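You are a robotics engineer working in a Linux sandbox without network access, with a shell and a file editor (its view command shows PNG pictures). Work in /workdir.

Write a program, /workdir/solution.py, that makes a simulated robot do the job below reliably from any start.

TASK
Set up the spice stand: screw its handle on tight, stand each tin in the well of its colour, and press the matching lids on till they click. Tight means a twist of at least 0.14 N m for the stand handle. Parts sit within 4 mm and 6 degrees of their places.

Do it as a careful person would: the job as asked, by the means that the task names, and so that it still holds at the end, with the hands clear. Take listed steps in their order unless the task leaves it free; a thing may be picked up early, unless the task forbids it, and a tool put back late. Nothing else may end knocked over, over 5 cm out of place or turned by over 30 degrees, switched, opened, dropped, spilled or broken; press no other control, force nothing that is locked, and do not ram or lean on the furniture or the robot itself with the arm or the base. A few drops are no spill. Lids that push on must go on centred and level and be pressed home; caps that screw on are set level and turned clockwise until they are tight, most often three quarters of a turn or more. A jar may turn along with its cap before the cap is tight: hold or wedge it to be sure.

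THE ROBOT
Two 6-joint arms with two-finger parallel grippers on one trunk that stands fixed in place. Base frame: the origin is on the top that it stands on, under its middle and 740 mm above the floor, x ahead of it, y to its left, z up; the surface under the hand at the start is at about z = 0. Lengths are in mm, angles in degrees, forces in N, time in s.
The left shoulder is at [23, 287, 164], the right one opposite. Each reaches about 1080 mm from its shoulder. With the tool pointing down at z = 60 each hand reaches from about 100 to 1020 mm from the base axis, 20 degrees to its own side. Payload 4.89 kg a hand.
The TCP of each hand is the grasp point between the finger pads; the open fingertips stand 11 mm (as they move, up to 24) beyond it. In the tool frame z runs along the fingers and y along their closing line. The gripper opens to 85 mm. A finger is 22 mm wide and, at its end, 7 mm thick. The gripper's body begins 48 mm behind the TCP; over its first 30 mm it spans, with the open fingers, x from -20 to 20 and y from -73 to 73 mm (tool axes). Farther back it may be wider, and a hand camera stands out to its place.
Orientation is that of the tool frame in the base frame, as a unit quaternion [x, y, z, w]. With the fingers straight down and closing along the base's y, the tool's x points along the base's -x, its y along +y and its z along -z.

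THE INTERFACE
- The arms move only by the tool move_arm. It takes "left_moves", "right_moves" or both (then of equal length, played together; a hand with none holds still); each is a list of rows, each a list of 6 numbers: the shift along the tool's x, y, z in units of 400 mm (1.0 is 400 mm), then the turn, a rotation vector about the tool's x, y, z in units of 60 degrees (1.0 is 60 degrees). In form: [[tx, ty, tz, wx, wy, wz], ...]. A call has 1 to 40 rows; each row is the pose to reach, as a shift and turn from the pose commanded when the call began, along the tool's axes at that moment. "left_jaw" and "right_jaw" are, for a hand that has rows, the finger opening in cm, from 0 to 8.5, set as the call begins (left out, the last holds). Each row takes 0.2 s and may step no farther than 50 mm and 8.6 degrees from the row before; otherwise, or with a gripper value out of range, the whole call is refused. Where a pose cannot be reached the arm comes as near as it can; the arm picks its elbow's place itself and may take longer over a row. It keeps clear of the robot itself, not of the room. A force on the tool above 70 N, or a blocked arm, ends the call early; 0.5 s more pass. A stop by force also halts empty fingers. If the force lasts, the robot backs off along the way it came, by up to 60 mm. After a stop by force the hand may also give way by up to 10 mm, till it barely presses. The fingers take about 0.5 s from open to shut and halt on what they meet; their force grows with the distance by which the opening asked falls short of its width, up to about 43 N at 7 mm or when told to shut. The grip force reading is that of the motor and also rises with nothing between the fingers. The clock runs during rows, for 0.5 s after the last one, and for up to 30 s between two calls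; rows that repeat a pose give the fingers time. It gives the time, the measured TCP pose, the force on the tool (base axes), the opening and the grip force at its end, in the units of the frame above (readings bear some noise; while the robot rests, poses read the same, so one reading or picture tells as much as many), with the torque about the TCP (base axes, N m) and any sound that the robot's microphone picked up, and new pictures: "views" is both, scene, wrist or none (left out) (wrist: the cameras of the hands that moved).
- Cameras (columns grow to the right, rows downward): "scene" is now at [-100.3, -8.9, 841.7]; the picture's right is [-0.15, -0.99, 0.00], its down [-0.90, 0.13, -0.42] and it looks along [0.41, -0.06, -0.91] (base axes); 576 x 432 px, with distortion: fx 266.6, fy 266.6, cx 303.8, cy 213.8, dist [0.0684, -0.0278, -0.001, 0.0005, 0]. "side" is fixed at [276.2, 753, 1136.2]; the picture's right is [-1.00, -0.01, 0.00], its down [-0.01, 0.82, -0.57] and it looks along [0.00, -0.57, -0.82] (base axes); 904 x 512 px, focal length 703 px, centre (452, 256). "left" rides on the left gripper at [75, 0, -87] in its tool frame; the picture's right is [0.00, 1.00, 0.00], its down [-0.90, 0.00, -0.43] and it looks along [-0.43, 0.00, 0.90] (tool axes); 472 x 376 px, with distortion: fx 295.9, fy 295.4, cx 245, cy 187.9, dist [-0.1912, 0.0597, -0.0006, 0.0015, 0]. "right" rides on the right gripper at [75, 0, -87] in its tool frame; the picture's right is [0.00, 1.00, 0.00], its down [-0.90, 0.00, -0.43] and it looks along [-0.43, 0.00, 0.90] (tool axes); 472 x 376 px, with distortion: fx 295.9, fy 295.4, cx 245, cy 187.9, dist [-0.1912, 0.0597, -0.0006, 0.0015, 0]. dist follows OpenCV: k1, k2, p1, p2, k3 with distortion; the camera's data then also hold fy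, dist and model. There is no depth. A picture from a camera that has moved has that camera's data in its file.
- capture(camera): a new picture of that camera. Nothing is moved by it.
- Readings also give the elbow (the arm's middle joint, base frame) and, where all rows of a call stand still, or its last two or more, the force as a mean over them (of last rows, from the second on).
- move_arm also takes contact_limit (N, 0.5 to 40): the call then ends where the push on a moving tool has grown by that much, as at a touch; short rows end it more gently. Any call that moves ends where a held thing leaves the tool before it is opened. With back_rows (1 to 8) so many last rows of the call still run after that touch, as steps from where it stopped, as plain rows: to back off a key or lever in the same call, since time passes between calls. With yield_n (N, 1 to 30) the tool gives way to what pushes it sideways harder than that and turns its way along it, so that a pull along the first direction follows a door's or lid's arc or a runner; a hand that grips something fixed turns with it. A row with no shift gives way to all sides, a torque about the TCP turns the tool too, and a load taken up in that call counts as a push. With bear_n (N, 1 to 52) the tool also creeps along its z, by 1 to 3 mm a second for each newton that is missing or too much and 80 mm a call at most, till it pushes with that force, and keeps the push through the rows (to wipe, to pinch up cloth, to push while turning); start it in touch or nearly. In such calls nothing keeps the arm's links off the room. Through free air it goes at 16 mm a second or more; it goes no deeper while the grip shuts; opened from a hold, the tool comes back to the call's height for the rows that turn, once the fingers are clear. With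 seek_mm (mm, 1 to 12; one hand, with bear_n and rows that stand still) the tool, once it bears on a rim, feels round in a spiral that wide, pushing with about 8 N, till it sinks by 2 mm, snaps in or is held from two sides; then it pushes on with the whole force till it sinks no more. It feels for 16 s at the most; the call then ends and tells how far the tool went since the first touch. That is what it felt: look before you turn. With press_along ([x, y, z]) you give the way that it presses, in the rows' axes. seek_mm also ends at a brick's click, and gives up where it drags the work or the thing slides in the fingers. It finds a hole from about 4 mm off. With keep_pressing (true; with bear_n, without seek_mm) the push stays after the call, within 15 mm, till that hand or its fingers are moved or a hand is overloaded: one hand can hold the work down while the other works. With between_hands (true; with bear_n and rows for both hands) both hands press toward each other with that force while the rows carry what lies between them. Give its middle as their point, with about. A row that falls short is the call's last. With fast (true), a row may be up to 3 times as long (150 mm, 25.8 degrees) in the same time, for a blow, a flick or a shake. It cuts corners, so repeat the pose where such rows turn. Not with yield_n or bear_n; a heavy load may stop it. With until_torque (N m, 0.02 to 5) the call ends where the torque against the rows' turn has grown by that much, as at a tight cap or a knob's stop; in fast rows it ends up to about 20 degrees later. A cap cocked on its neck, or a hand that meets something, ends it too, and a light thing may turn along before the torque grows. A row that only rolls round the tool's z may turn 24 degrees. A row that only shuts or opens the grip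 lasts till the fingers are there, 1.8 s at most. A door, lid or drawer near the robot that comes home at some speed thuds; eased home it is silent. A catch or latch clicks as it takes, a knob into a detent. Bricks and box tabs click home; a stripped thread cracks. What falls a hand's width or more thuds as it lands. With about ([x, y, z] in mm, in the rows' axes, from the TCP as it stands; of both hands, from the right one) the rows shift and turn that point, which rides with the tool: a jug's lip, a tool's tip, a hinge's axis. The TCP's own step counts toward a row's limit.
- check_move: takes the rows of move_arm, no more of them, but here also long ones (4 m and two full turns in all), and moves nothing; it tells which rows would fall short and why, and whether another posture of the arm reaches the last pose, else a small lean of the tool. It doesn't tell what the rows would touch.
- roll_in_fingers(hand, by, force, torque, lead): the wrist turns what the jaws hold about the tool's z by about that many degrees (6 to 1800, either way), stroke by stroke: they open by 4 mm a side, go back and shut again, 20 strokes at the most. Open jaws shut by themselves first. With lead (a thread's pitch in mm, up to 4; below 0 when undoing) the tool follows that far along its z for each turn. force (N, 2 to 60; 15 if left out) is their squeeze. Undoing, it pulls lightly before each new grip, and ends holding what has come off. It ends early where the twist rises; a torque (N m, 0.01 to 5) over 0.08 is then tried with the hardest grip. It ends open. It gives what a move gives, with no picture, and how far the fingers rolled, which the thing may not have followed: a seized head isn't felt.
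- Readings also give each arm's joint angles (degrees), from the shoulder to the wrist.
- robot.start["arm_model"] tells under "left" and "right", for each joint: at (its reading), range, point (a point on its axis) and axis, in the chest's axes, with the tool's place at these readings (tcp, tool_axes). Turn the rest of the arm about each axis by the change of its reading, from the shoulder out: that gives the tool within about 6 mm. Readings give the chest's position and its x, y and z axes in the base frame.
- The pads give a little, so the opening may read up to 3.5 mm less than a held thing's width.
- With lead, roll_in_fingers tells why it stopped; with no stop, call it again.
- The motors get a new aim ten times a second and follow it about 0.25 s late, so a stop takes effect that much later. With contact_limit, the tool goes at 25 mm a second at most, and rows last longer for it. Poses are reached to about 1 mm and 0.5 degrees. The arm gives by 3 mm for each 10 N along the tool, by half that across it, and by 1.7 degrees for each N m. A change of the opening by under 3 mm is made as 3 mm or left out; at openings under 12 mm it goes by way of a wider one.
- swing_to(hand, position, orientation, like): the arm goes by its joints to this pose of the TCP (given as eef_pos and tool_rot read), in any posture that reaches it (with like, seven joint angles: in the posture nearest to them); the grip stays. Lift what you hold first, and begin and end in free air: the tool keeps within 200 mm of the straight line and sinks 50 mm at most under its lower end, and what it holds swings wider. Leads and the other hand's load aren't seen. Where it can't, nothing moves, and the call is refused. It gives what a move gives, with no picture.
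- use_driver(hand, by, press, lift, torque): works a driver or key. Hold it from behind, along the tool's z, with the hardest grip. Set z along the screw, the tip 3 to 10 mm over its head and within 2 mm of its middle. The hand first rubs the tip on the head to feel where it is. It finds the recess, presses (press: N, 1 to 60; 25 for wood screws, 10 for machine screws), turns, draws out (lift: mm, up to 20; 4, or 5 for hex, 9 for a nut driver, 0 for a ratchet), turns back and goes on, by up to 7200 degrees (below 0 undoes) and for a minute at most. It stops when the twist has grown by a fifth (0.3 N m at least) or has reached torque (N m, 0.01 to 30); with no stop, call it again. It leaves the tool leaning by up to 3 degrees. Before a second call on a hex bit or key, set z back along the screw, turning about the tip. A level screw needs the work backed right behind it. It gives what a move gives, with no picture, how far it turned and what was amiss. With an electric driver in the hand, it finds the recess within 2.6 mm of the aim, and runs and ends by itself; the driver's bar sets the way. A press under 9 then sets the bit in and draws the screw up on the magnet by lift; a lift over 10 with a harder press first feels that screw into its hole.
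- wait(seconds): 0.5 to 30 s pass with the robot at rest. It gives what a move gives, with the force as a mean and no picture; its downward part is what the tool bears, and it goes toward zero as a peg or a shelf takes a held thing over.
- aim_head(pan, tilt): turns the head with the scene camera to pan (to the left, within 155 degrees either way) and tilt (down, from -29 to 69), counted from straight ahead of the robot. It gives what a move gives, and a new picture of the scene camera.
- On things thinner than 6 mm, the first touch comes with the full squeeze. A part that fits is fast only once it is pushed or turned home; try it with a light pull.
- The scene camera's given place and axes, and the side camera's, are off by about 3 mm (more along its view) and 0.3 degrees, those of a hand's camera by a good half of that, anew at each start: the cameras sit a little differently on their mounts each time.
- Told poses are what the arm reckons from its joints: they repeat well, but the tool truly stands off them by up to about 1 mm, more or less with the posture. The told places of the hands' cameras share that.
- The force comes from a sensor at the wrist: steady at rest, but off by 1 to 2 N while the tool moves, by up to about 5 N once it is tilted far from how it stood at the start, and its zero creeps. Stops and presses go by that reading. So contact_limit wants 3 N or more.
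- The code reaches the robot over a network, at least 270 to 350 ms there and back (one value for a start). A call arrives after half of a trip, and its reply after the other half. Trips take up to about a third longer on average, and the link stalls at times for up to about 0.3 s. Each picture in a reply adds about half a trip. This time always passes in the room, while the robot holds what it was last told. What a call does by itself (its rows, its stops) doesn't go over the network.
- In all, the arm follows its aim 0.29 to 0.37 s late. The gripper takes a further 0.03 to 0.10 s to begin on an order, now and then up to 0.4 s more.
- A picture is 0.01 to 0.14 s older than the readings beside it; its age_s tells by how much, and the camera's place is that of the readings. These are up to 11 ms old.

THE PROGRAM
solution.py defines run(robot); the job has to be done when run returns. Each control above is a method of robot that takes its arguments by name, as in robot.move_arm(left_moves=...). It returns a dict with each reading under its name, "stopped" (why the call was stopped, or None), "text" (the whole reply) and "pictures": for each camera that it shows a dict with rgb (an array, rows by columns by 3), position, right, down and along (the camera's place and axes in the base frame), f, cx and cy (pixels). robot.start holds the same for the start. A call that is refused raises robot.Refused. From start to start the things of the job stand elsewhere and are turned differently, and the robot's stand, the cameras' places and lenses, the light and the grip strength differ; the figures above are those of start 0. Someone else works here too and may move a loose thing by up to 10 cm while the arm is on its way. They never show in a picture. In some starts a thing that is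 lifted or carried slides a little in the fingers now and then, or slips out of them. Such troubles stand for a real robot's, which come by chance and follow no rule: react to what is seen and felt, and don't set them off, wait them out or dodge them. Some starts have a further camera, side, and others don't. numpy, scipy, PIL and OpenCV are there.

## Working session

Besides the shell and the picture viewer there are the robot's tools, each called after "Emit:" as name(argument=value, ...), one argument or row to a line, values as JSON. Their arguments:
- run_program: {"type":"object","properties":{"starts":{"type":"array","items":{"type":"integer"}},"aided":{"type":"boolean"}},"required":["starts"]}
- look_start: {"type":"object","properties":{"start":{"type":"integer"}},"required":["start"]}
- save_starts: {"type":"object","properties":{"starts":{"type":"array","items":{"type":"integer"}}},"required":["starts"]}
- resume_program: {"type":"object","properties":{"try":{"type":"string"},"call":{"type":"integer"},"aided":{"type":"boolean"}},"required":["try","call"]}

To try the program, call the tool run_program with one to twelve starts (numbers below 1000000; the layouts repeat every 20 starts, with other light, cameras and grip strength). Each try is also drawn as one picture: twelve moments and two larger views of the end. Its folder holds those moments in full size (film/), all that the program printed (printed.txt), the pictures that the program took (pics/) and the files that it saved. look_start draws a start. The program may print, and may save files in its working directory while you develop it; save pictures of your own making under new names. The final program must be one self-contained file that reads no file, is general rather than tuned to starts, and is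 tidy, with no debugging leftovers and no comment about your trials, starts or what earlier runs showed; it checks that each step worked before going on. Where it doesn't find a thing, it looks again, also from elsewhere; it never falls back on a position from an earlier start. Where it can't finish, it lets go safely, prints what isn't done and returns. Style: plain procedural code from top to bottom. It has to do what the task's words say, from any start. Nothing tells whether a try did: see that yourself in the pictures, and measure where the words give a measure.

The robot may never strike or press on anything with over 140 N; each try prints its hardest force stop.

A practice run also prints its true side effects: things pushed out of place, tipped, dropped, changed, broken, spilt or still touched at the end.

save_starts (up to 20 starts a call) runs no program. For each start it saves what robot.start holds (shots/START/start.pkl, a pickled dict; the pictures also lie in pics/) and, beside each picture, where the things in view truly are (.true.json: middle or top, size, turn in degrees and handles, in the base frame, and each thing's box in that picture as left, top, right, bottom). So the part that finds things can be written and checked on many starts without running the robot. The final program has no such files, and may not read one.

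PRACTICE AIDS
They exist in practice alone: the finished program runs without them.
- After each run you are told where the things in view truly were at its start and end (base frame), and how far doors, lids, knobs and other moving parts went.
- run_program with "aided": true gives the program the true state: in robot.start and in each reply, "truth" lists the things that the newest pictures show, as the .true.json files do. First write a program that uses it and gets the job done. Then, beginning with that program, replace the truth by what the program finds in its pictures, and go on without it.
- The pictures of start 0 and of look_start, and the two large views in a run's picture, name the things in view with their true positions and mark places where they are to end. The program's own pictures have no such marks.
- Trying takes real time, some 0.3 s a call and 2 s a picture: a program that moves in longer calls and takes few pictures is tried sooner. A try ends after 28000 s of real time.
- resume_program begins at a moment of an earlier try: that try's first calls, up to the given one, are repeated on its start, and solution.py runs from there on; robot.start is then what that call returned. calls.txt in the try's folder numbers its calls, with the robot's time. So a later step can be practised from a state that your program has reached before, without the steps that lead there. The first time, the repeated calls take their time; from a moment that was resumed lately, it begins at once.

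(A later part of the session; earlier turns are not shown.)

View /workdir/v/sc_a.png

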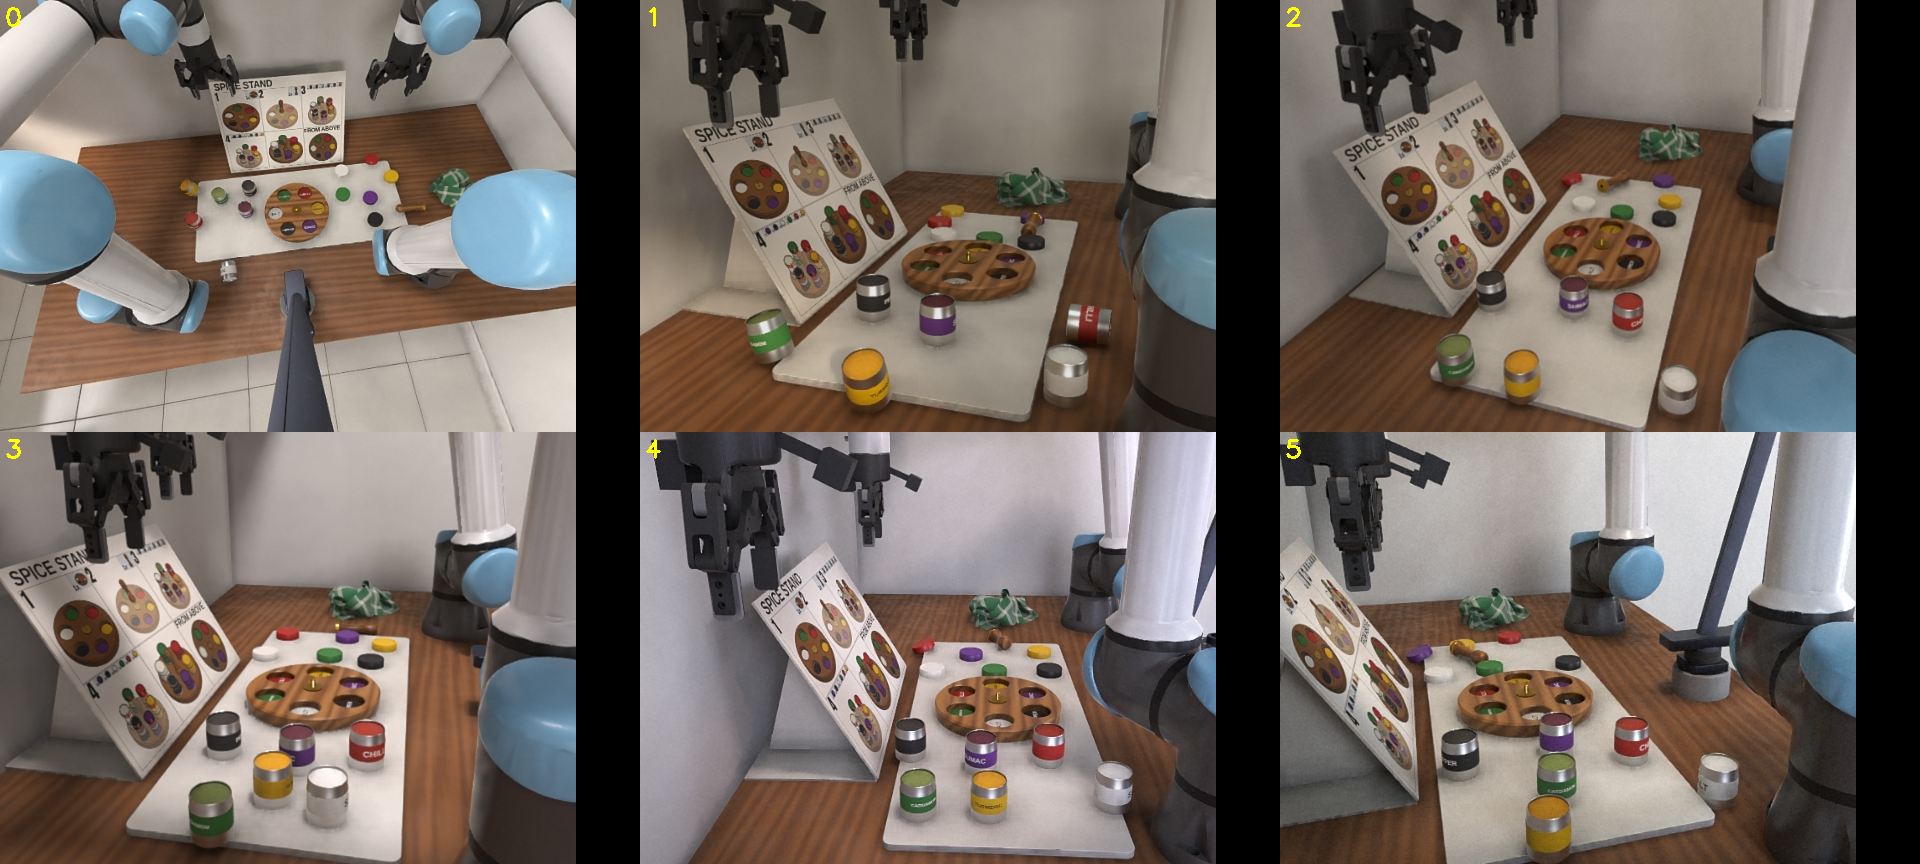

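View /workdir/v/sc_b.png

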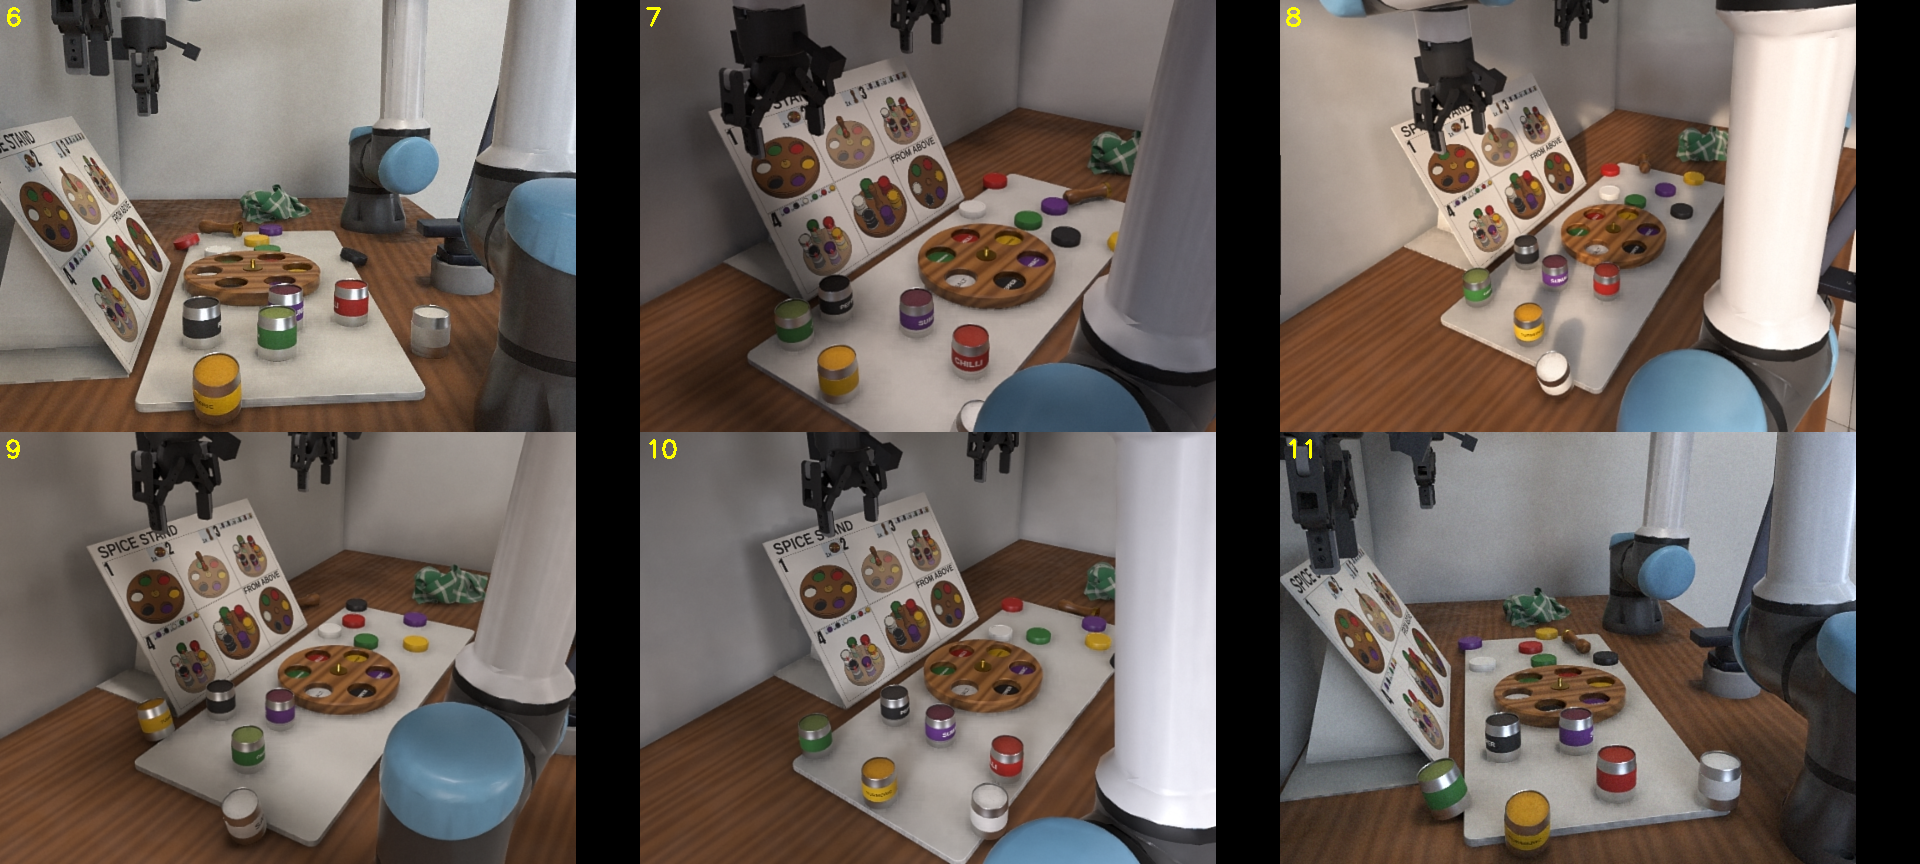

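View /workdir/v/sc_c.png

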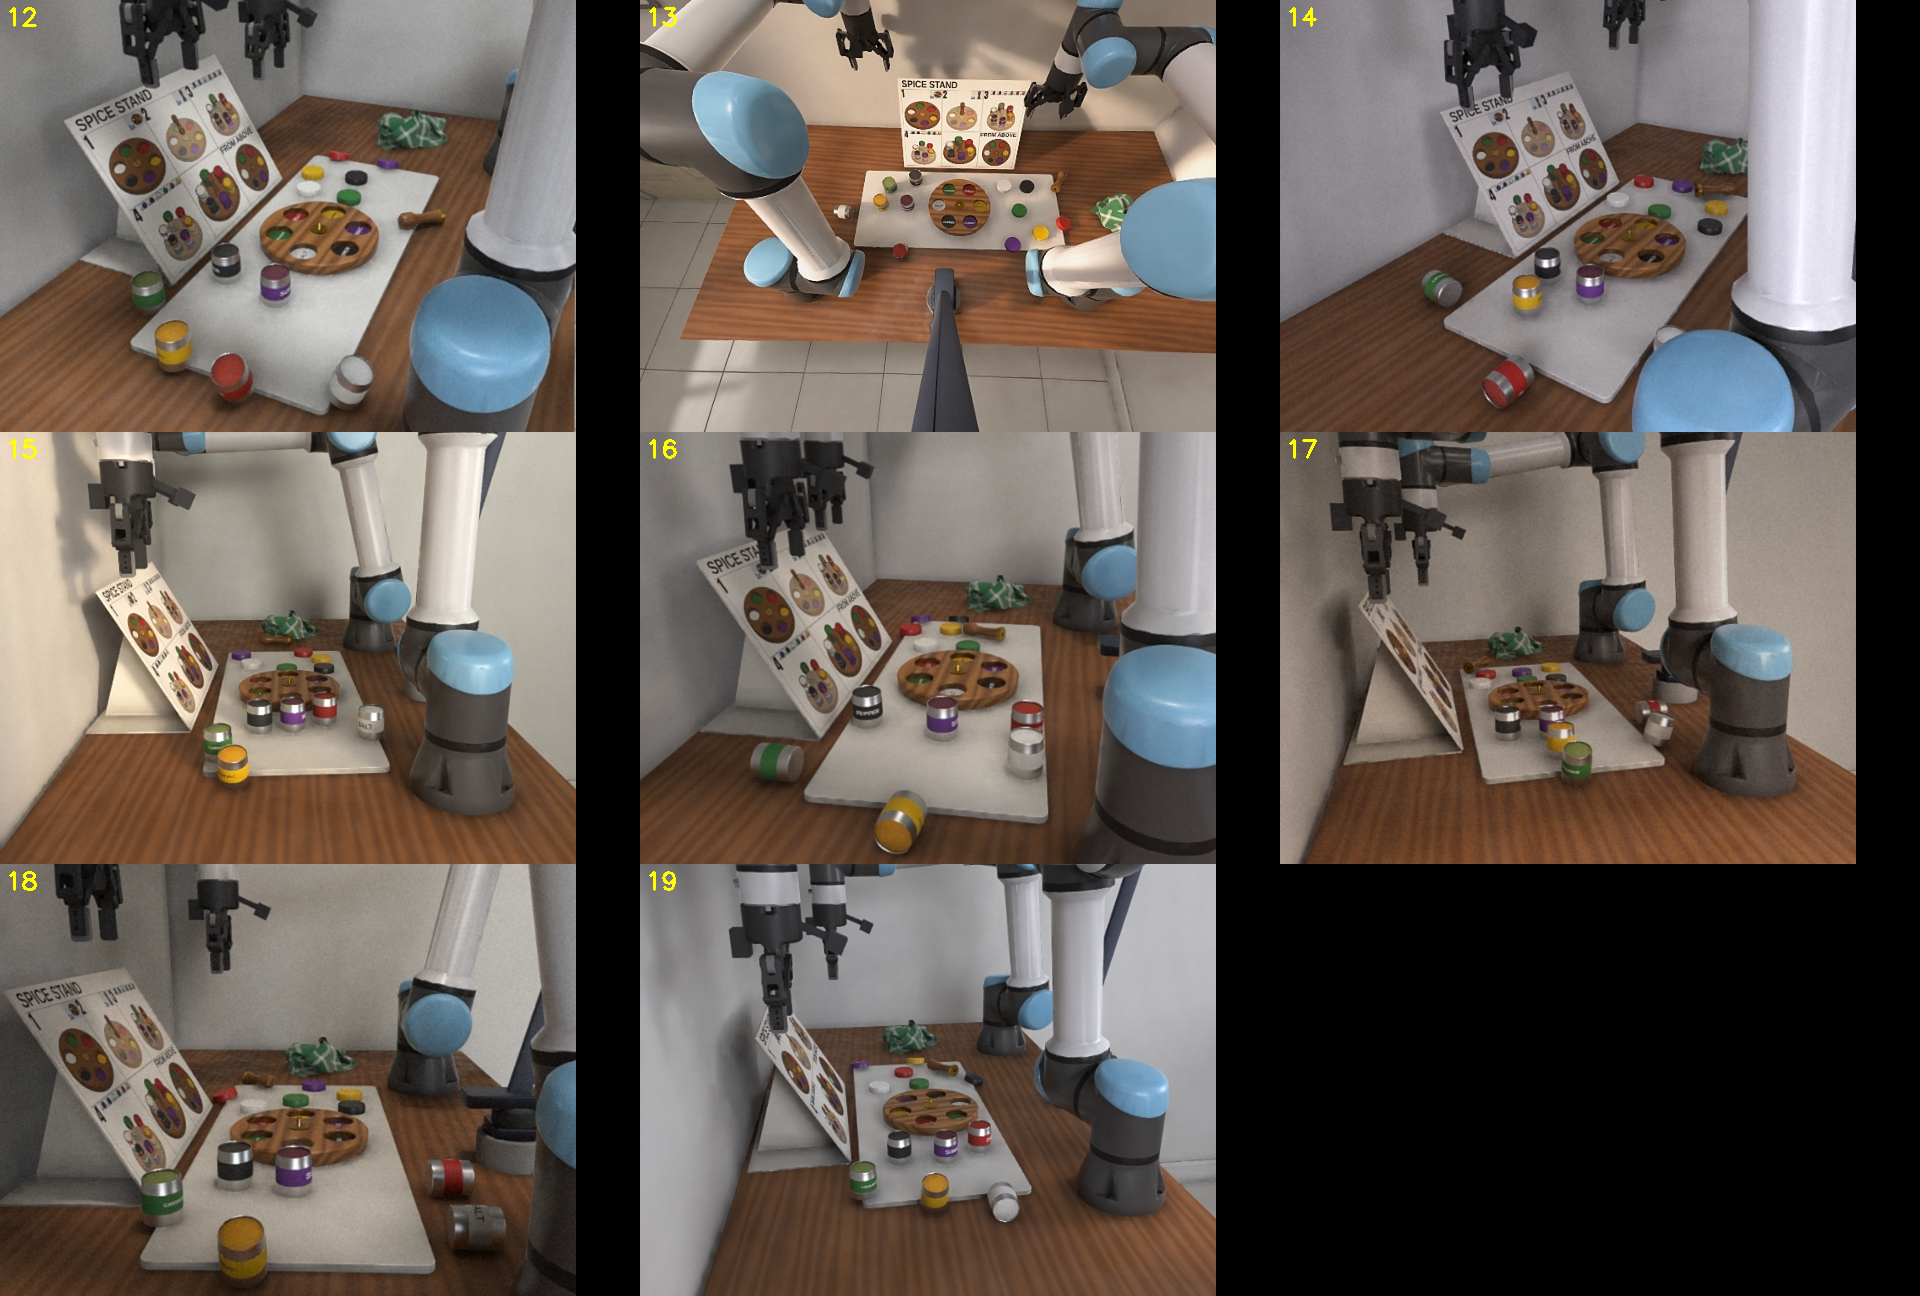

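Emit:
look_start(
  start=3,
)

```text
t: 0.0
left_eef_pos: [515.6, 221.5, 290.4]
left_tool_rot: [0.0, 1.0, 0.0, 0.0]
left_wrist_force: [0.0, 0.0, 0.0]
left_moment: [0.0, 0.0, 0.0]
left_gripper_width: 85.2
left_grip_force: 0.1
left_joint angles: [7.9, -1.3, 0.0, 99.5, 98.3, 90.0, 7.9]
left_elbow: [50.0, 414.2, 588.9]
right_eef_pos: [587.9, -148.0, 323.2]
right_tool_rot: [0.0, 1.0, 0.0, 0.0]
right_wrist_force: [0.0, 0.0, 0.0]
right_moment: [0.0, 0.0, 0.0]
right_gripper_width: 85.2
right_grip_force: 0.2
right_joint angles: [14.2, 11.8, 0.0, 80.3, 92.1, 90.0, 14.2]
right_elbow: [143.2, -392.0, 580.1]
chest position: [0.2, 0.0, 163.9]
chest axes: [[1.0, 0.0, 0.0], [0.0, 1.0, 0.0], [0.0, 0.0, 1.0]]
pictures: runs/002_start3/pics/000_scene.png, runs/002_start3/pics/000_right.png, runs/002_start3/pics/000_left.png, runs/002_start3/pics/000_side.png
```

View /workdir/runs/002_start3/pics/000_scene.png

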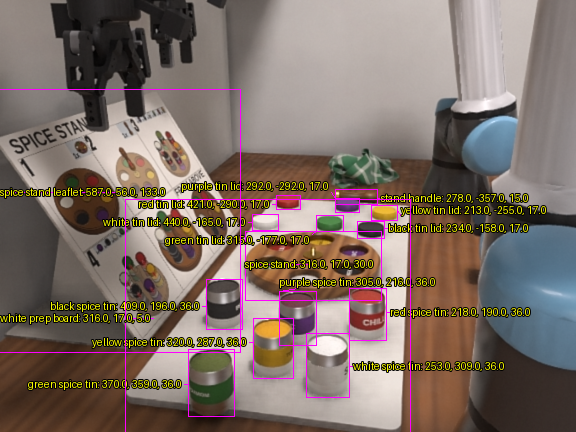

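```bash
cd /workdir; python3 -c "
import pickle,cv2,numpy as np
d=pickle.load(open('shots/18/start.pkl','rb'))
im=d['pictures']['scene']['rgb']
a=cv2.resize(im[100:420,0:560],None,fx=2.5,fy=2.5,interpolation=cv2.INTER_CUBIC)
cv2.imwrite('v/a.png',a[:,:,::-1])
for s in range(20):
    d=pickle.load(open(f'shots/{s}/start.pkl','rb'))
    print(s,d['arm_model']['left']['point'][0],d['arm_model']['right']['point'][0],d['pictures']['side']['position'],d['pictures']['left']['cx'],d['pictures']['left']['dist'])
"
```

```text
0 [60.0, 420.0, 0.0] [60.0, -420.0, 0.0] [ 276.2  753.  1136.2] 245.0 [-0.1912  0.0597 -0.0006  0.0015  0.    ]
1 [60.0, 420.0, 0.0] [60.0, -420.0, 0.0] [ 140.6 1399.9 1138.3] 245.0 [-0.1912  0.0597 -0.0006  0.0015  0.    ]
2 [60.0, 420.0, 0.0] [60.0, -420.0, 0.0] [ 252.3  759.1 1127. ] 245.0 [-0.1912  0.0597 -0.0006  0.0015  0.    ]
3 [60.0, 420.0, 0.0] [60.0, -420.0, 0.0] [-457.5 1088.8 1107.4] 245.0 [-0.1912  0.0597 -0.0006  0.0015  0.    ]
4 [60.0, 420.0, 0.0] [60.0, -420.0, 0.0] [  45.1  131.6 1114.7] 245.0 [-0.1912  0.0597 -0.0006  0.0015  0.    ]
5 [60.0, 420.0, 0.0] [60.0, -420.0, 0.0] [-127.8  940.2  871. ] 245.0 [-0.1912  0.0597 -0.0006  0.0015  0.    ]
6 [60.0, 420.0, 0.0] [60.0, -420.0, 0.0] [-205.7  969.9  831.5] 245.0 [-0.1912  0.0597 -0.0006  0.0015  0.    ]
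7 [60.0, 420.0, 0.0] [60.0, -420.0, 0.0] [ 107.6   28.8 1017.7] 245.0 [-0.1912  0.0597 -0.0006  0.0015  0.    ]
8 [60.0, 420.0, 0.0] [60.0, -420.0, 0.0] [ 105.9 1300.9 1113. ] 245.0 [-0.1912  0.0597 -0.0006  0.0015  0.    ]
9 [60.0, 420.0, 0.0] [60.0, -420.0, 0.0] [-348.4  916.2 1443.8] 245.0 [-0.1912  0.0597 -0.0006  0.0015  0.    ]
10 [60.0, 420.0, 0.0] [60.0, -420.0, 0.0] [ 115.4 -677.   758.8] 245.0 [-0.1912  0.0597 -0.0006  0.0015  0.    ]
11 [60.0, 420.0, 0.0] [60.0, -420.0, 0.0] [  52.9  -36.2 1030.9] 245.0 [-0.1912  0.0597 -0.0006  0.0015  0.    ]
12 [60.0, 420.0, 0.0] [60.0, -420.0, 0.0] [ 365.2 1271.4 1313.9] 245.0 [-0.1912  0.0597 -0.0006  0.0015  0.    ]
13 [60.0, 420.0, 0.0] [60.0, -420.0, 0.0] [-477.8  931.5 1266.8] 245.0 [-0.1912  0.0597 -0.0006  0.0015  0.    ]
14 [60.0, 420.0, 0.0] [60.0, -420.0, 0.0] [  85.9 -700.7  675.6] 245.0 [-0.1912  0.0597 -0.0006  0.0015  0.    ]
15 [60.0, 420.0, 0.0] [60.0, -420.0, 0.0] [ -79.6   34.1 1397.2] 245.0 [-0.1912  0.0597 -0.0006  0.0015  0.    ]
16 [60.0, 420.0, 0.0] [60.0, -420.0, 0.0] [ -67.3   23.2 1382.4] 245.0 [-0.1912  0.0597 -0.0006  0.0015  0.    ]
17 [60.0, 420.0, 0.0] [60.0, -420.0, 0.0] [  88.8 -223.3 1017.9] 245.0 [-0.1912  0.0597 -0.0006  0.0015  0.    ]
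18 [60.0, 420.0, 0.0] [60.0, -420.0, 0.0] [-153.7 -661.3  658.2] 245.0 [-0.1912  0.0597 -0.0006  0.0015  0.    ]
19 [60.0, 420.0, 0.0] [60.0, -420.0, 0.0] [-707.7 1541.9 1410.4] 245.0 [-0.1912  0.0597 -0.0006  0.0015  0.    ]
```

View /workdir/v/a.png

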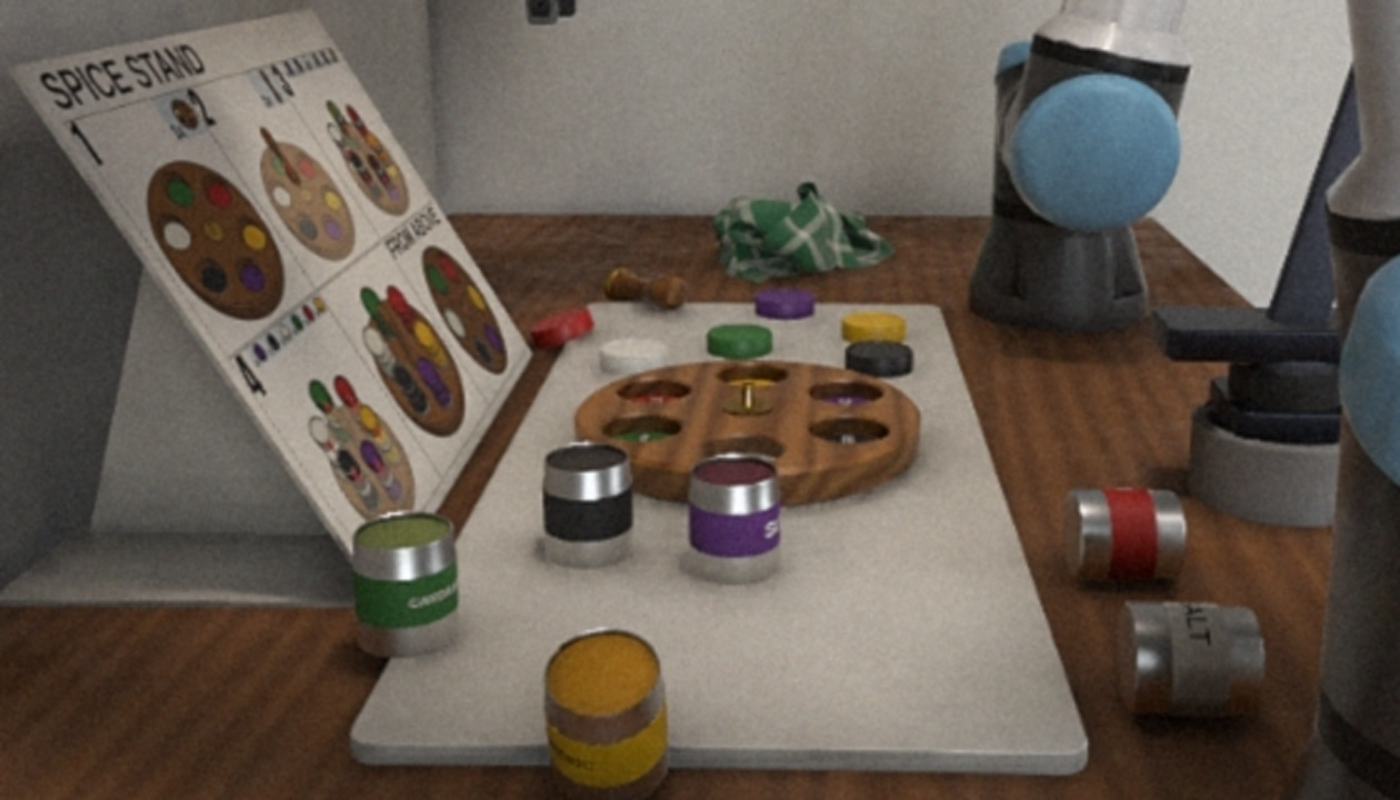

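```bash
cd /workdir; cat > solution.py <<'EOF'
import numpy as np
from scipy.spatial.transform import Rotation as Rot
DOWN=np.diag([-1.,1,-1])
def Rz(a): return Rot.from_euler('z',a,degrees=True).as_matrix()
def Ry(a): return Rot.from_euler('y',a,degrees=True).as_matrix()
def run(robot):
    S={'r':robot.start}
    cmd={h:(np.array(robot.start[h+'_eef_pos']),Rot.from_quat(robot.start[h+'_tool_rot']).as_matrix()) for h in('left','right')}
    def go(h,p,R,**kw):
        p0,R0=cmd[h]; p=np.array(p,float)
        d=R0.T@(p-p0); w=Rot.from_matrix(R0.T@R).as_rotvec(degrees=True)
        n=int(max(1,np.ceil(np.linalg.norm(d)/45),np.ceil(np.linalg.norm(w)/8)))
        rows=[list(d*(i/n)/400)+list(w*(i/n)/60) for i in range(1,n+1)]
        rows.append(rows[-1])
        r=robot.move_arm(**{h+'_moves':rows},**kw)
        cmd[h]=(p,R)
        Rm=Rot.from_quat(r[h+'_tool_rot']).as_matrix()
        print(h,p,'err',np.round(r[h+'_eef_pos']-p,2),np.round(Rot.from_matrix(Rm@R.T).as_rotvec(degrees=True),2),r['stopped'],r[h+'_joint angles'],r['t'])
        return r
    def look(h,target,dist,yaw,off):
        R=Rz(yaw)@Ry(25.6-off)@DOWN
        al=R@np.array([-0.432,0,0.902]); c=np.array(target)-al*dist
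        p=c-R@np.array([75,0,-87.])
        return go(h,p,R,views='wrist')
    T={t['name']:t for t in robot.start['truth']} if isinstance(robot.start['truth'],list) else robot.start['truth']
    print(robot.start['truth'])
    r=look('left',[300,250,0],480,0,0)
    print(r.keys()); print(r['text']); print(r['truth'])
    look('right',[320,-300,0],480,0,0)
    s=T['spice stand']['centre']
    look('right',s,420,0,0)
    look('right',s,260,0,0)
    look('right',s,260,60,20)
    look('right',s,180,0,25.6)
    h=T['stand handle']['centre']
    go('right',[300,-200,250],DOWN)
    look('right',h,200,0,10)
    look('right',h,180,90,25.6)
    look('right',T['red tin lid']['centre'],200,0,25.6)
    look('right',T['purple tin lid']['centre'],170,0,25.6)
    go('right',[400,-400,300],DOWN)
    look('left',T['yellow spice tin']['centre'],220,0,25.6)
    look('left',T['purple spice tin']['centre'],220,0,25.6)
    go('left',[250,200,300],DOWN)
    look('left',T['white spice tin']['centre'],300,0,-10)
    print(robot.check_move(left_moves=[[0,0,0.2,0,0,0],[0.3,0,0.4,0,0,0],[0.5,0,0.5,0,0,0]]))
EOF
```

```text
(no output)
```

Emit:
run_program(
  starts=[0],
  aided=true,
)

```text
start 0: the program ran to its end; ended at 41 s after 17 calls; force stops 0; side effects: none; picture: runs/003_start0/film.png
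truly, at the start (base frame, mm): spice stand middle [290.0, -36.0, 30.0], turned -91.0 degrees; yellow spice tin middle [426.0, 317.0, 32.0], turned -115.0 degrees; red spice tin middle [296.0, 299.0, 36.0], turned -108.0 degrees; green spice tin middle [376.0, 215.0, 36.0], turned -50.0 degrees; white spice tin middle [119.0, 196.0, 23.0], turned 96.0 degrees; black spice tin middle [393.0, 115.0, 36.0], turned -119.0 degrees; purple spice tin middle [313.0, 131.0, 36.0], turned -91.0 degrees; yellow tin lid middle [382.0, -390.0, 17.0], turned -73.0 degrees; red tin lid middle [468.0, -341.0, 14.0], turned 44.0 degrees; green tin lid middle [337.0, -205.0, 17.0], turned 13.0 degrees; white tin lid middle [431.0, -219.0, 17.0], turned 98.0 degrees; black tin lid middle [226.0, -292.0, 17.0], turned 31.0 degrees; purple tin lid middle [309.0, -296.0, 17.0], turned 89.0 degrees; stand handle middle [249.0, -416.0, 21.0], turned -156.0 degrees; spice stand leaflet middle [581.0, -29.0, 133.0], turned -91.0 degrees; white prep board middle [311.0, -49.0, 5.0], turned -91.0 degrees
truly, at the end (base frame, mm): spice stand middle [290.0, -36.0, 30.0], turned -91.0 degrees; yellow spice tin middle [426.0, 317.0, 32.0], turned -115.0 degrees; red spice tin middle [296.0, 299.0, 36.0], turned -108.0 degrees; green spice tin middle [376.0, 215.0, 36.0], turned -50.0 degrees; white spice tin middle [119.0, 196.0, 23.0], turned 96.0 degrees; black spice tin middle [393.0, 115.0, 36.0], turned -119.0 degrees; purple spice tin middle [313.0, 131.0, 36.0], turned -91.0 degrees; yellow tin lid middle [382.0, -390.0, 17.0], turned -73.0 degrees; red tin lid middle [468.0, -341.0, 14.0], turned 44.0 degrees; green tin lid middle [337.0, -205.0, 17.0], turned 13.0 degrees; white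 tin lid middle [431.0, -219.0, 17.0], turned 98.0 degrees; black tin lid middle [226.0, -292.0, 17.0], turned 31.0 degrees; purple tin lid middle [309.0, -296.0, 17.0], turned 89.0 degrees; stand handle middle [249.0, -416.0, 21.0], turned -156.0 degrees; green napkin middle [288.0, -614.0, 23.0], its own corners [[303.0, -617.0, 1.0], [321.0, -510.0, 1.0], [256.0, -545.0, 14.0], [271.0, -733.0, 1.0]], 23% lying open; white prep board middle [311.0, -49.0, 5.0], turned -91.0 degrees
.0, 11.0, -6.0] degrees about the base axes)", 'truth': [{'name': 'spice stand', 'centre': [290.0, -36.0, 30.0], 'size': [216.0, 216.0, 40.0], 'yaw': -91.0, 'tilt': 0, 'foot_top_z': [10.0, 50.0]}, {'name': 'yellow spice tin', 'centre': [426.0, 317.0, 32.0], 'size': [46.0, 46.0, 52.0], 'yaw': -115.0, 'tilt': 18, 'foot_top_z': [-3.0, 66.0]}, {'name': 'red spice tin', 'centre': [296.0, 299.0, 36.0], 'size': [46.0, 46.0, 52.0], 'yaw': -108.0, 'tilt': 0, 'foot_top_z': [10.0, 62.0]}, {'name': 'green spice tin', 'centre': [376.0, 215.0, 36.0], 'size': [46.0, 46.0, 52.0], 'yaw': -50.0, 'tilt': 0, 'foot_top_z': [10.0, 62.0]}, {'name': 'white spice tin', 'centre': [119.0, 196.0, 23.0], 'size': [46.0, 46.0, 52.0], 'yaw': 96.0, 'tilt': 90, 'foot_top_z': [-9.0, 55.0]}, {'name': 'black spice tin', 'centre': [393.0, 115.0, 36.0], 'size': [46.0, 46.0, 52.0], 'yaw': -119.0, 'tilt': 0, 'foot_top_z': [10.0, 62.0]}, {'name': 'purple spice tin', 'centre': [313.0, 131.0, 36.0], 'size': [46.0, 46.0, 52.0], 'yaw': -91.0, 'tilt': 0, 'foot_top_z': [10.0, 62.0]}, {'name': 'yellow tin lid', 'centre': [382.0, -390.0, 17.0], 'size': [51.0, 51.0, 14.0], 'yaw': -73.0, 'tilt': 0, 'foot_top_z': [10.0, 24.0]}, {'name': 'red tin lid', 'centre': [468.0, -341.0, 14.0], 'size': [51.0, 51.0, 14.0], 'yaw': 44.0, 'tilt': 17, 'foot_top_z':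 [-3.0, 32.0]}, {'name': 'green tin lid', 'centre': [337.0, -205.0, 17.0], 'size': [51.0, 51.0, 14.0], 'yaw': 13.0, 'tilt': 0, 'foot_top_z': [10.0, 24.0]}, {'name': 'white tin lid', 'centre': [431.0, -219.0, 17.0], 'size': [51.0, 51.0, 14.0], 'yaw': 98.0, 'tilt': 0, 'foot_top_z': [10.0, 24.0]}, {'name': 'black tin lid', 'centre': [226.0, -292.0, 17.0], 'size': [51.0, 51.0, 14.0], 'yaw': 31.0, 'tilt': 0, 'foot_top_z': [10.0, 24.0]}, {'name': 'purple tin lid', 'centre': [309.0, -296.0, 17.0], 'size': [51.0, 51.0, 14.0], 'yaw': 89.0, 'tilt': 0, 'foot_top_z': [10.0, 24.0]}, {'name': 'stand handle', 'centre': [249.0, -416.0, 21.0], 'size': [32.0, 32.0, 93.0], 'yaw': -156.0, 'tilt': 83, 'foot_top_z': [-4.0, 46.0]}, {'name': 'green napkin', 'centre': [288.0, -614.0, 23.0], 'corners': [[215.0, -721.0, 19.0], [283.0, -762.0, 14.0], [368.0, -591.0, 38.0], [321.0, -510.0, 1.0]], 'top_z': 76.0, 'own_corners': [[303.0, -617.0, 1.0], [321.0, -510.0, 1.0], [256.0, -545.0, 14.0], [271.0, -733.0, 1.0]], 'lies_open': 0.23}, {'name': 'white prep board', 'centre': [311.0, -49.0, 5.0], 'size': [700.0, 300.0, 10.0], 'yaw': -91.0, 'tilt': 0, 'foot_top_z': [0.0, 10.0]}], 'pictures': {}}
```

```bash
cd /workdir; ls runs/003_start0 runs/003_start0/pics; cut -c1-700 runs/003_start0/printed.txt; cat runs/003_start0/calls.txt | cut -c1-200 | head; cat > mont.py <<'EOF'
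import sys,cv2,numpy as np
def mont(files,out,cols=3,sc=1.0):
    ims=[]
    for f in files:
        im=cv2.imread(f) if isinstance(f,str) else f.copy()
        if sc!=1: im=cv2.resize(im,None,fx=sc,fy=sc,interpolation=cv2.INTER_CUBIC if sc>1 else cv2.INTER_AREA)
        if isinstance(f,str): cv2.putText(im,f.split('/')[-1],(3,14),0,0.5,(0,255,255),1)
        ims.append(im)
    H=max(i.shape[0] for i in ims);W=max(i.shape[1] for i in ims)
    ims=[cv2.copyMakeBorder(i,0,H-i.shape[0],0,W-i.shape[1],0) for i in ims]
    while len(ims)%cols: ims.append(np.zeros_like(ims[0]))
    cv2.imwrite(out,np.vstack([np.hstack(ims[i:i+cols]) for i in range(0,len(ims),cols)]))
if __name__=='__main__':
    mont(sys.argv[4:],sys.argv[1],int(sys.argv[2]),float(sys.argv[3]))
EOF
python3 mont.py v/a.png 4 1 $(ls runs/003_start0/pics/*.png | grep -v 000_)
```

```text
runs/003_start0:
calls.txt
film
film.png
pics
printed.txt
solution.py

runs/003_start0/pics:
000_left.json
000_left.png
000_right.json
000_right.png
000_scene.json
000_scene.png
000_side.json
000_side.png
001_left.json
001_left.png
002_right.json
002_right.png
003_right.json
003_right.png
005_right.json
005_right.png
006_right.json
006_right.png
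008_right.json
008_right.png
011_right.json
011_right.png
012_right.json
012_right.png
014_right.json
014_right.png
015_right.json
015_right.png
018_left.json
018_left.png
019_left.json
019_left.png
022_left.json
022_left.png
[{'name': 'spice stand', 'centre': [290.0, -36.0, 30.0], 'size': [216.0, 216.0, 40.0], 'yaw': -91.0, 'tilt': 0, 'foot_top_z': [10.0, 50.0]}, {'name': 'yellow spice tin', 'centre': [426.0, 317.0, 32.0], 'size': [46.0, 46.0, 52.0], 'yaw': -115.0, 'tilt': 18, 'foot_top_z': [-3.0, 66.0]}, {'name': 'red spice tin', 'centre': [296.0, 299.0, 36.0], 'size': [46.0, 46.0, 52.0], 'yaw': -108.0, 'tilt': 0, 'foot_top_z': [10.0, 62.0]}, {'name': 'green spice tin', 'centre': [376.0, 215.0, 36.0], 'size': [46.0, 46.0, 52.0], 'yaw': -50.0, 'tilt': 0, 'foot_top_z': [10.0, 62.0]}, {'name': 'white spice tin', 'centre': [119.0, 196.0, 23.0], 'size': [46.0, 46.0, 52.0], 'yaw': 96.0, 'tilt': 90, 'foot_top_z': [-9.
left [330.11783246 250.         369.18885055] err [ 0.18 -0.1   0.51] [ 0.05 -0.19  0.22] None [5.5, -12.2, 0.0, 94.7, 57.1, 87.7, 5.1] 2.3
dict_keys(['stopped', 'text', 't', 'left_eef_pos', 'left_tool_rot', 'left_wrist_force', 'left_moment', 'left_gripper_width', 'left_grip_force', 'left_joint angles', 'left_elbow', 'right_eef_pos', 'right_tool_rot', 'right_wrist_force', 'right_moment', 'right_gripper_width', 'right_grip_force', 'right_joint angles', 'right_elbow', "left joints allow a turn about the tool's z of", 'chest position', 'chest axes', 'head pan, tilt', 'truth', 'pictures'])
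t: 2.3
left_eef_pos: [330.3, 249.9, 369.7]
left_tool_rot: [-0.002, 0.976, 0.0, -0.22]
left_wrist_force: [-0.6, -0.3, 0.3]
left_moment: [0.06, -0.08, 0.0]
left_gripper_width: 85.2
left_grip_force: 0.1
left_joint angles: [5.5, -12.2, 0.0, 94.7, 57.1, 87.7, 5.1]
left_elbow: [-30.0, 422.0, 579.0]
right_eef_pos: [460.9, -319.3, 317.5]
right_tool_rot: [0.0, 1.0, 0.0, 0.001]
right_wrist_force: [0.0, -0.3, 0.0]
right_moment: [0.04, -0.02, -0.01]
right_gripper_width: 85.2
right_grip_force: 0.0
right_joint angles: [-4.8, -13.8, 0.0, 106.3, 92.7, 90.0, -4.9]
right_elbow: [-40.1, -404.1, 577.0]
left joints allow a turn about the tool's z of: [180.0, -170.0]
chest position: [0.0, 0.1, 163.9]
chest axes: [[1.0, 0.0001, 0.0], [-0.0001, 1.0, 0.0], [0.0, 0.0, 1.0]]
head pan, tilt: [-8.4, 65.3]
[{'name': 'spice stand', 'centre': [290.0, -36.0, 30.0], 'size': [216.0, 216.0, 40.0], 'yaw': -91.0, 'tilt': 0, 'foot_top_z': [10.0, 50.0]}, {'name': 'yellow spice tin', 'centre': [426.0, 317.0, 32.0], 'size': [46.0, 46.0, 52.0], 'yaw': -115.0, 'tilt': 18, 'foot_top_z': [-3.0, 66.0]}, {'name': 'red spice tin', 'centre': [296.0, 299.0, 36.0], 'size': [46.0, 46.0, 52.0], 'yaw': -108.0, 'tilt': 0, 'foot_top_z': [10.0, 62.0]}, {'name': 'green spice tin', 'centre': [376.0, 215.0, 36.0], 'size': [46.0, 46.0, 52.0], 'yaw': -50.0, 'tilt': 0, 'foot_top_z': [10.0, 62.0]}, {'name': 'white spice tin', 'centre': [119.0, 196.0, 23.0], 'size': [46.0, 46.0, 52.0], 'yaw': 96.0, 'tilt': 90, 'foot_top_z': [-9.
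right [ 350.11783246 -300.          369.18885055] err [-0.32  0.    0.21] [ 0.11 -0.31 -0.03] None [-2.1, -12.3, 0.0, 94.7, 57.1, 90.8, -1.9] 4.4
right [320.10885082 -36.         339.18201161] err [-0.41 -0.1   0.22] [ 0.11 -0.19 -0.03] None [31.9, 3.6, 0.0, 85.3, 67.0, 76.9, 29.3] 7.0
right [320.08489978 -36.         179.16377444] err [-0.38 -0.2   0.34] [0.03 0.05 0.11] None [31.8, 7.7, 0.0, 104.7, 90.2, 76.8, 29.2] 9.1
right [278.6267714  -55.69900978 180.45773986] err [ 0.47  0.1  -0.16] [-0.04 -0.06  0.06] None [41.7, -4.1, 0.0, 117.7, 108.3, 91.9, -18.2] 12.1
right [287.24 -36.   105.36] err [-0.54  0.2   0.24] [-0.11  0.34 -0.11] None [41.9, 2.3, 0.0, 125.6, 127.6, 89.9, 42.0] 15.1
right [ 300. -200.  250.] err [-0.5 -0.1  0.4] [0.11 0.11 0.  ] None [18.1, -26.9, 0.0, 124.3, 97.4, 89.9, 18.0] 17.4
right [ 263.13705798 -416.          114.02506969] err [-0.24  0.1  -0.23] [ 0.11  0.14 -0.02] None [-29.2, -32.0, 0.0, 145.1, 99.2, 97.5, -28.3] 19.8
right [ 249.   -418.76   96.36] err [5.8  0.86 6.14] [ -4.36   4.85 -33.39] None [-34.0, -45.0, 0.0, 152.2, 104.0, 95.5, -90.4] 22.6
right [ 456.6 -341.   107.4] err [  14.2 -126.2  -12.1] [ -4.42   4.65 -33.75] None [-22.5, 1.3, 0.0, 127.5, 124.7, 94.8, 11.4] 26.3
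right [ 310.56 -296.     83.34] err [ 60.74 -54.2   -8.54] [ -4.42   4.65 -33.75] None [-9.1, -10.5, 0.0, 141.6, 126.1, 93.7, 24.7] 28.5
right [ 400. -400.  300.] err [  9.5 -75.4  -4.8] [ -4.42   4.65 -33.75] None [-27.5, -19.2, 0.0, 112.6, 89.7, 95.1, 6.4] 31.0
left [405.96 317.   143.44] err [-0.26 -0.1   0.56] [0.11 0.34 0.23] None [-5.1, -14.6, 0.0, 133.4, 118.5, 90.1, -4.9] 33.4
left [292.96 131.   147.44] err [-0.16 -0.1  -0.04] [0.11 0.23 0.23] None [30.0, -13.2, 0.0, 131.8, 118.4, 90.0, 30.2] 35.7
left [250. 200. 300.] err [-0.4  0.1 -0.1] [0.11 0.23 0.23] None [21.7, -33.2, 0.0, 119.9, 86.5, 90.0, 21.9] 37.9
left [181.48247577 196.         204.0692139 ] err [-0.58  0.3   0.83] [ 0.   -0.07  0.  ] None [17.7, -19.6, 0.0, 125.4, 71.5, 79.9, 14.5] 40.1
{'stopped': None, 'text': "left hand would fall short: row 2, 3 (row 2: the arm would meet the robot's body; short by 99.0 mm and 0.0 degrees; no clear posture reaches the last pose from here; it does with the tool turned by [9.0, 11.0, -6.0] degrees about the base axes)", 'left hand would fall short': "row 2, 3 (row 2: the arm would meet the robot's body; short by 99.0 mm and 0.0 degrees; no clear posture reaches the last pose from here; it does with the tool turned by [9.0, 11.0, -6.0] degrees about the base axes)", 'truth': [{'name': 'spice stand', 'centre': [290.0, -36.0, 30.0], 'size': [216.0, 216.0, 40.0], 'yaw': -91.0, 'tilt': 0, 'foot_top_z': [10.0, 50.0]}, {'name': 'yellow spice tin
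1 2.3 s move_arm
2 4.4 s move_arm
3 7.0 s move_arm
4 9.1 s move_arm
5 12.1 s move_arm
6 15.1 s move_arm
7 17.4 s move_arm
8 19.8 s move_arm
9 22.6 s move_arm
10 26.3 s move_arm
```

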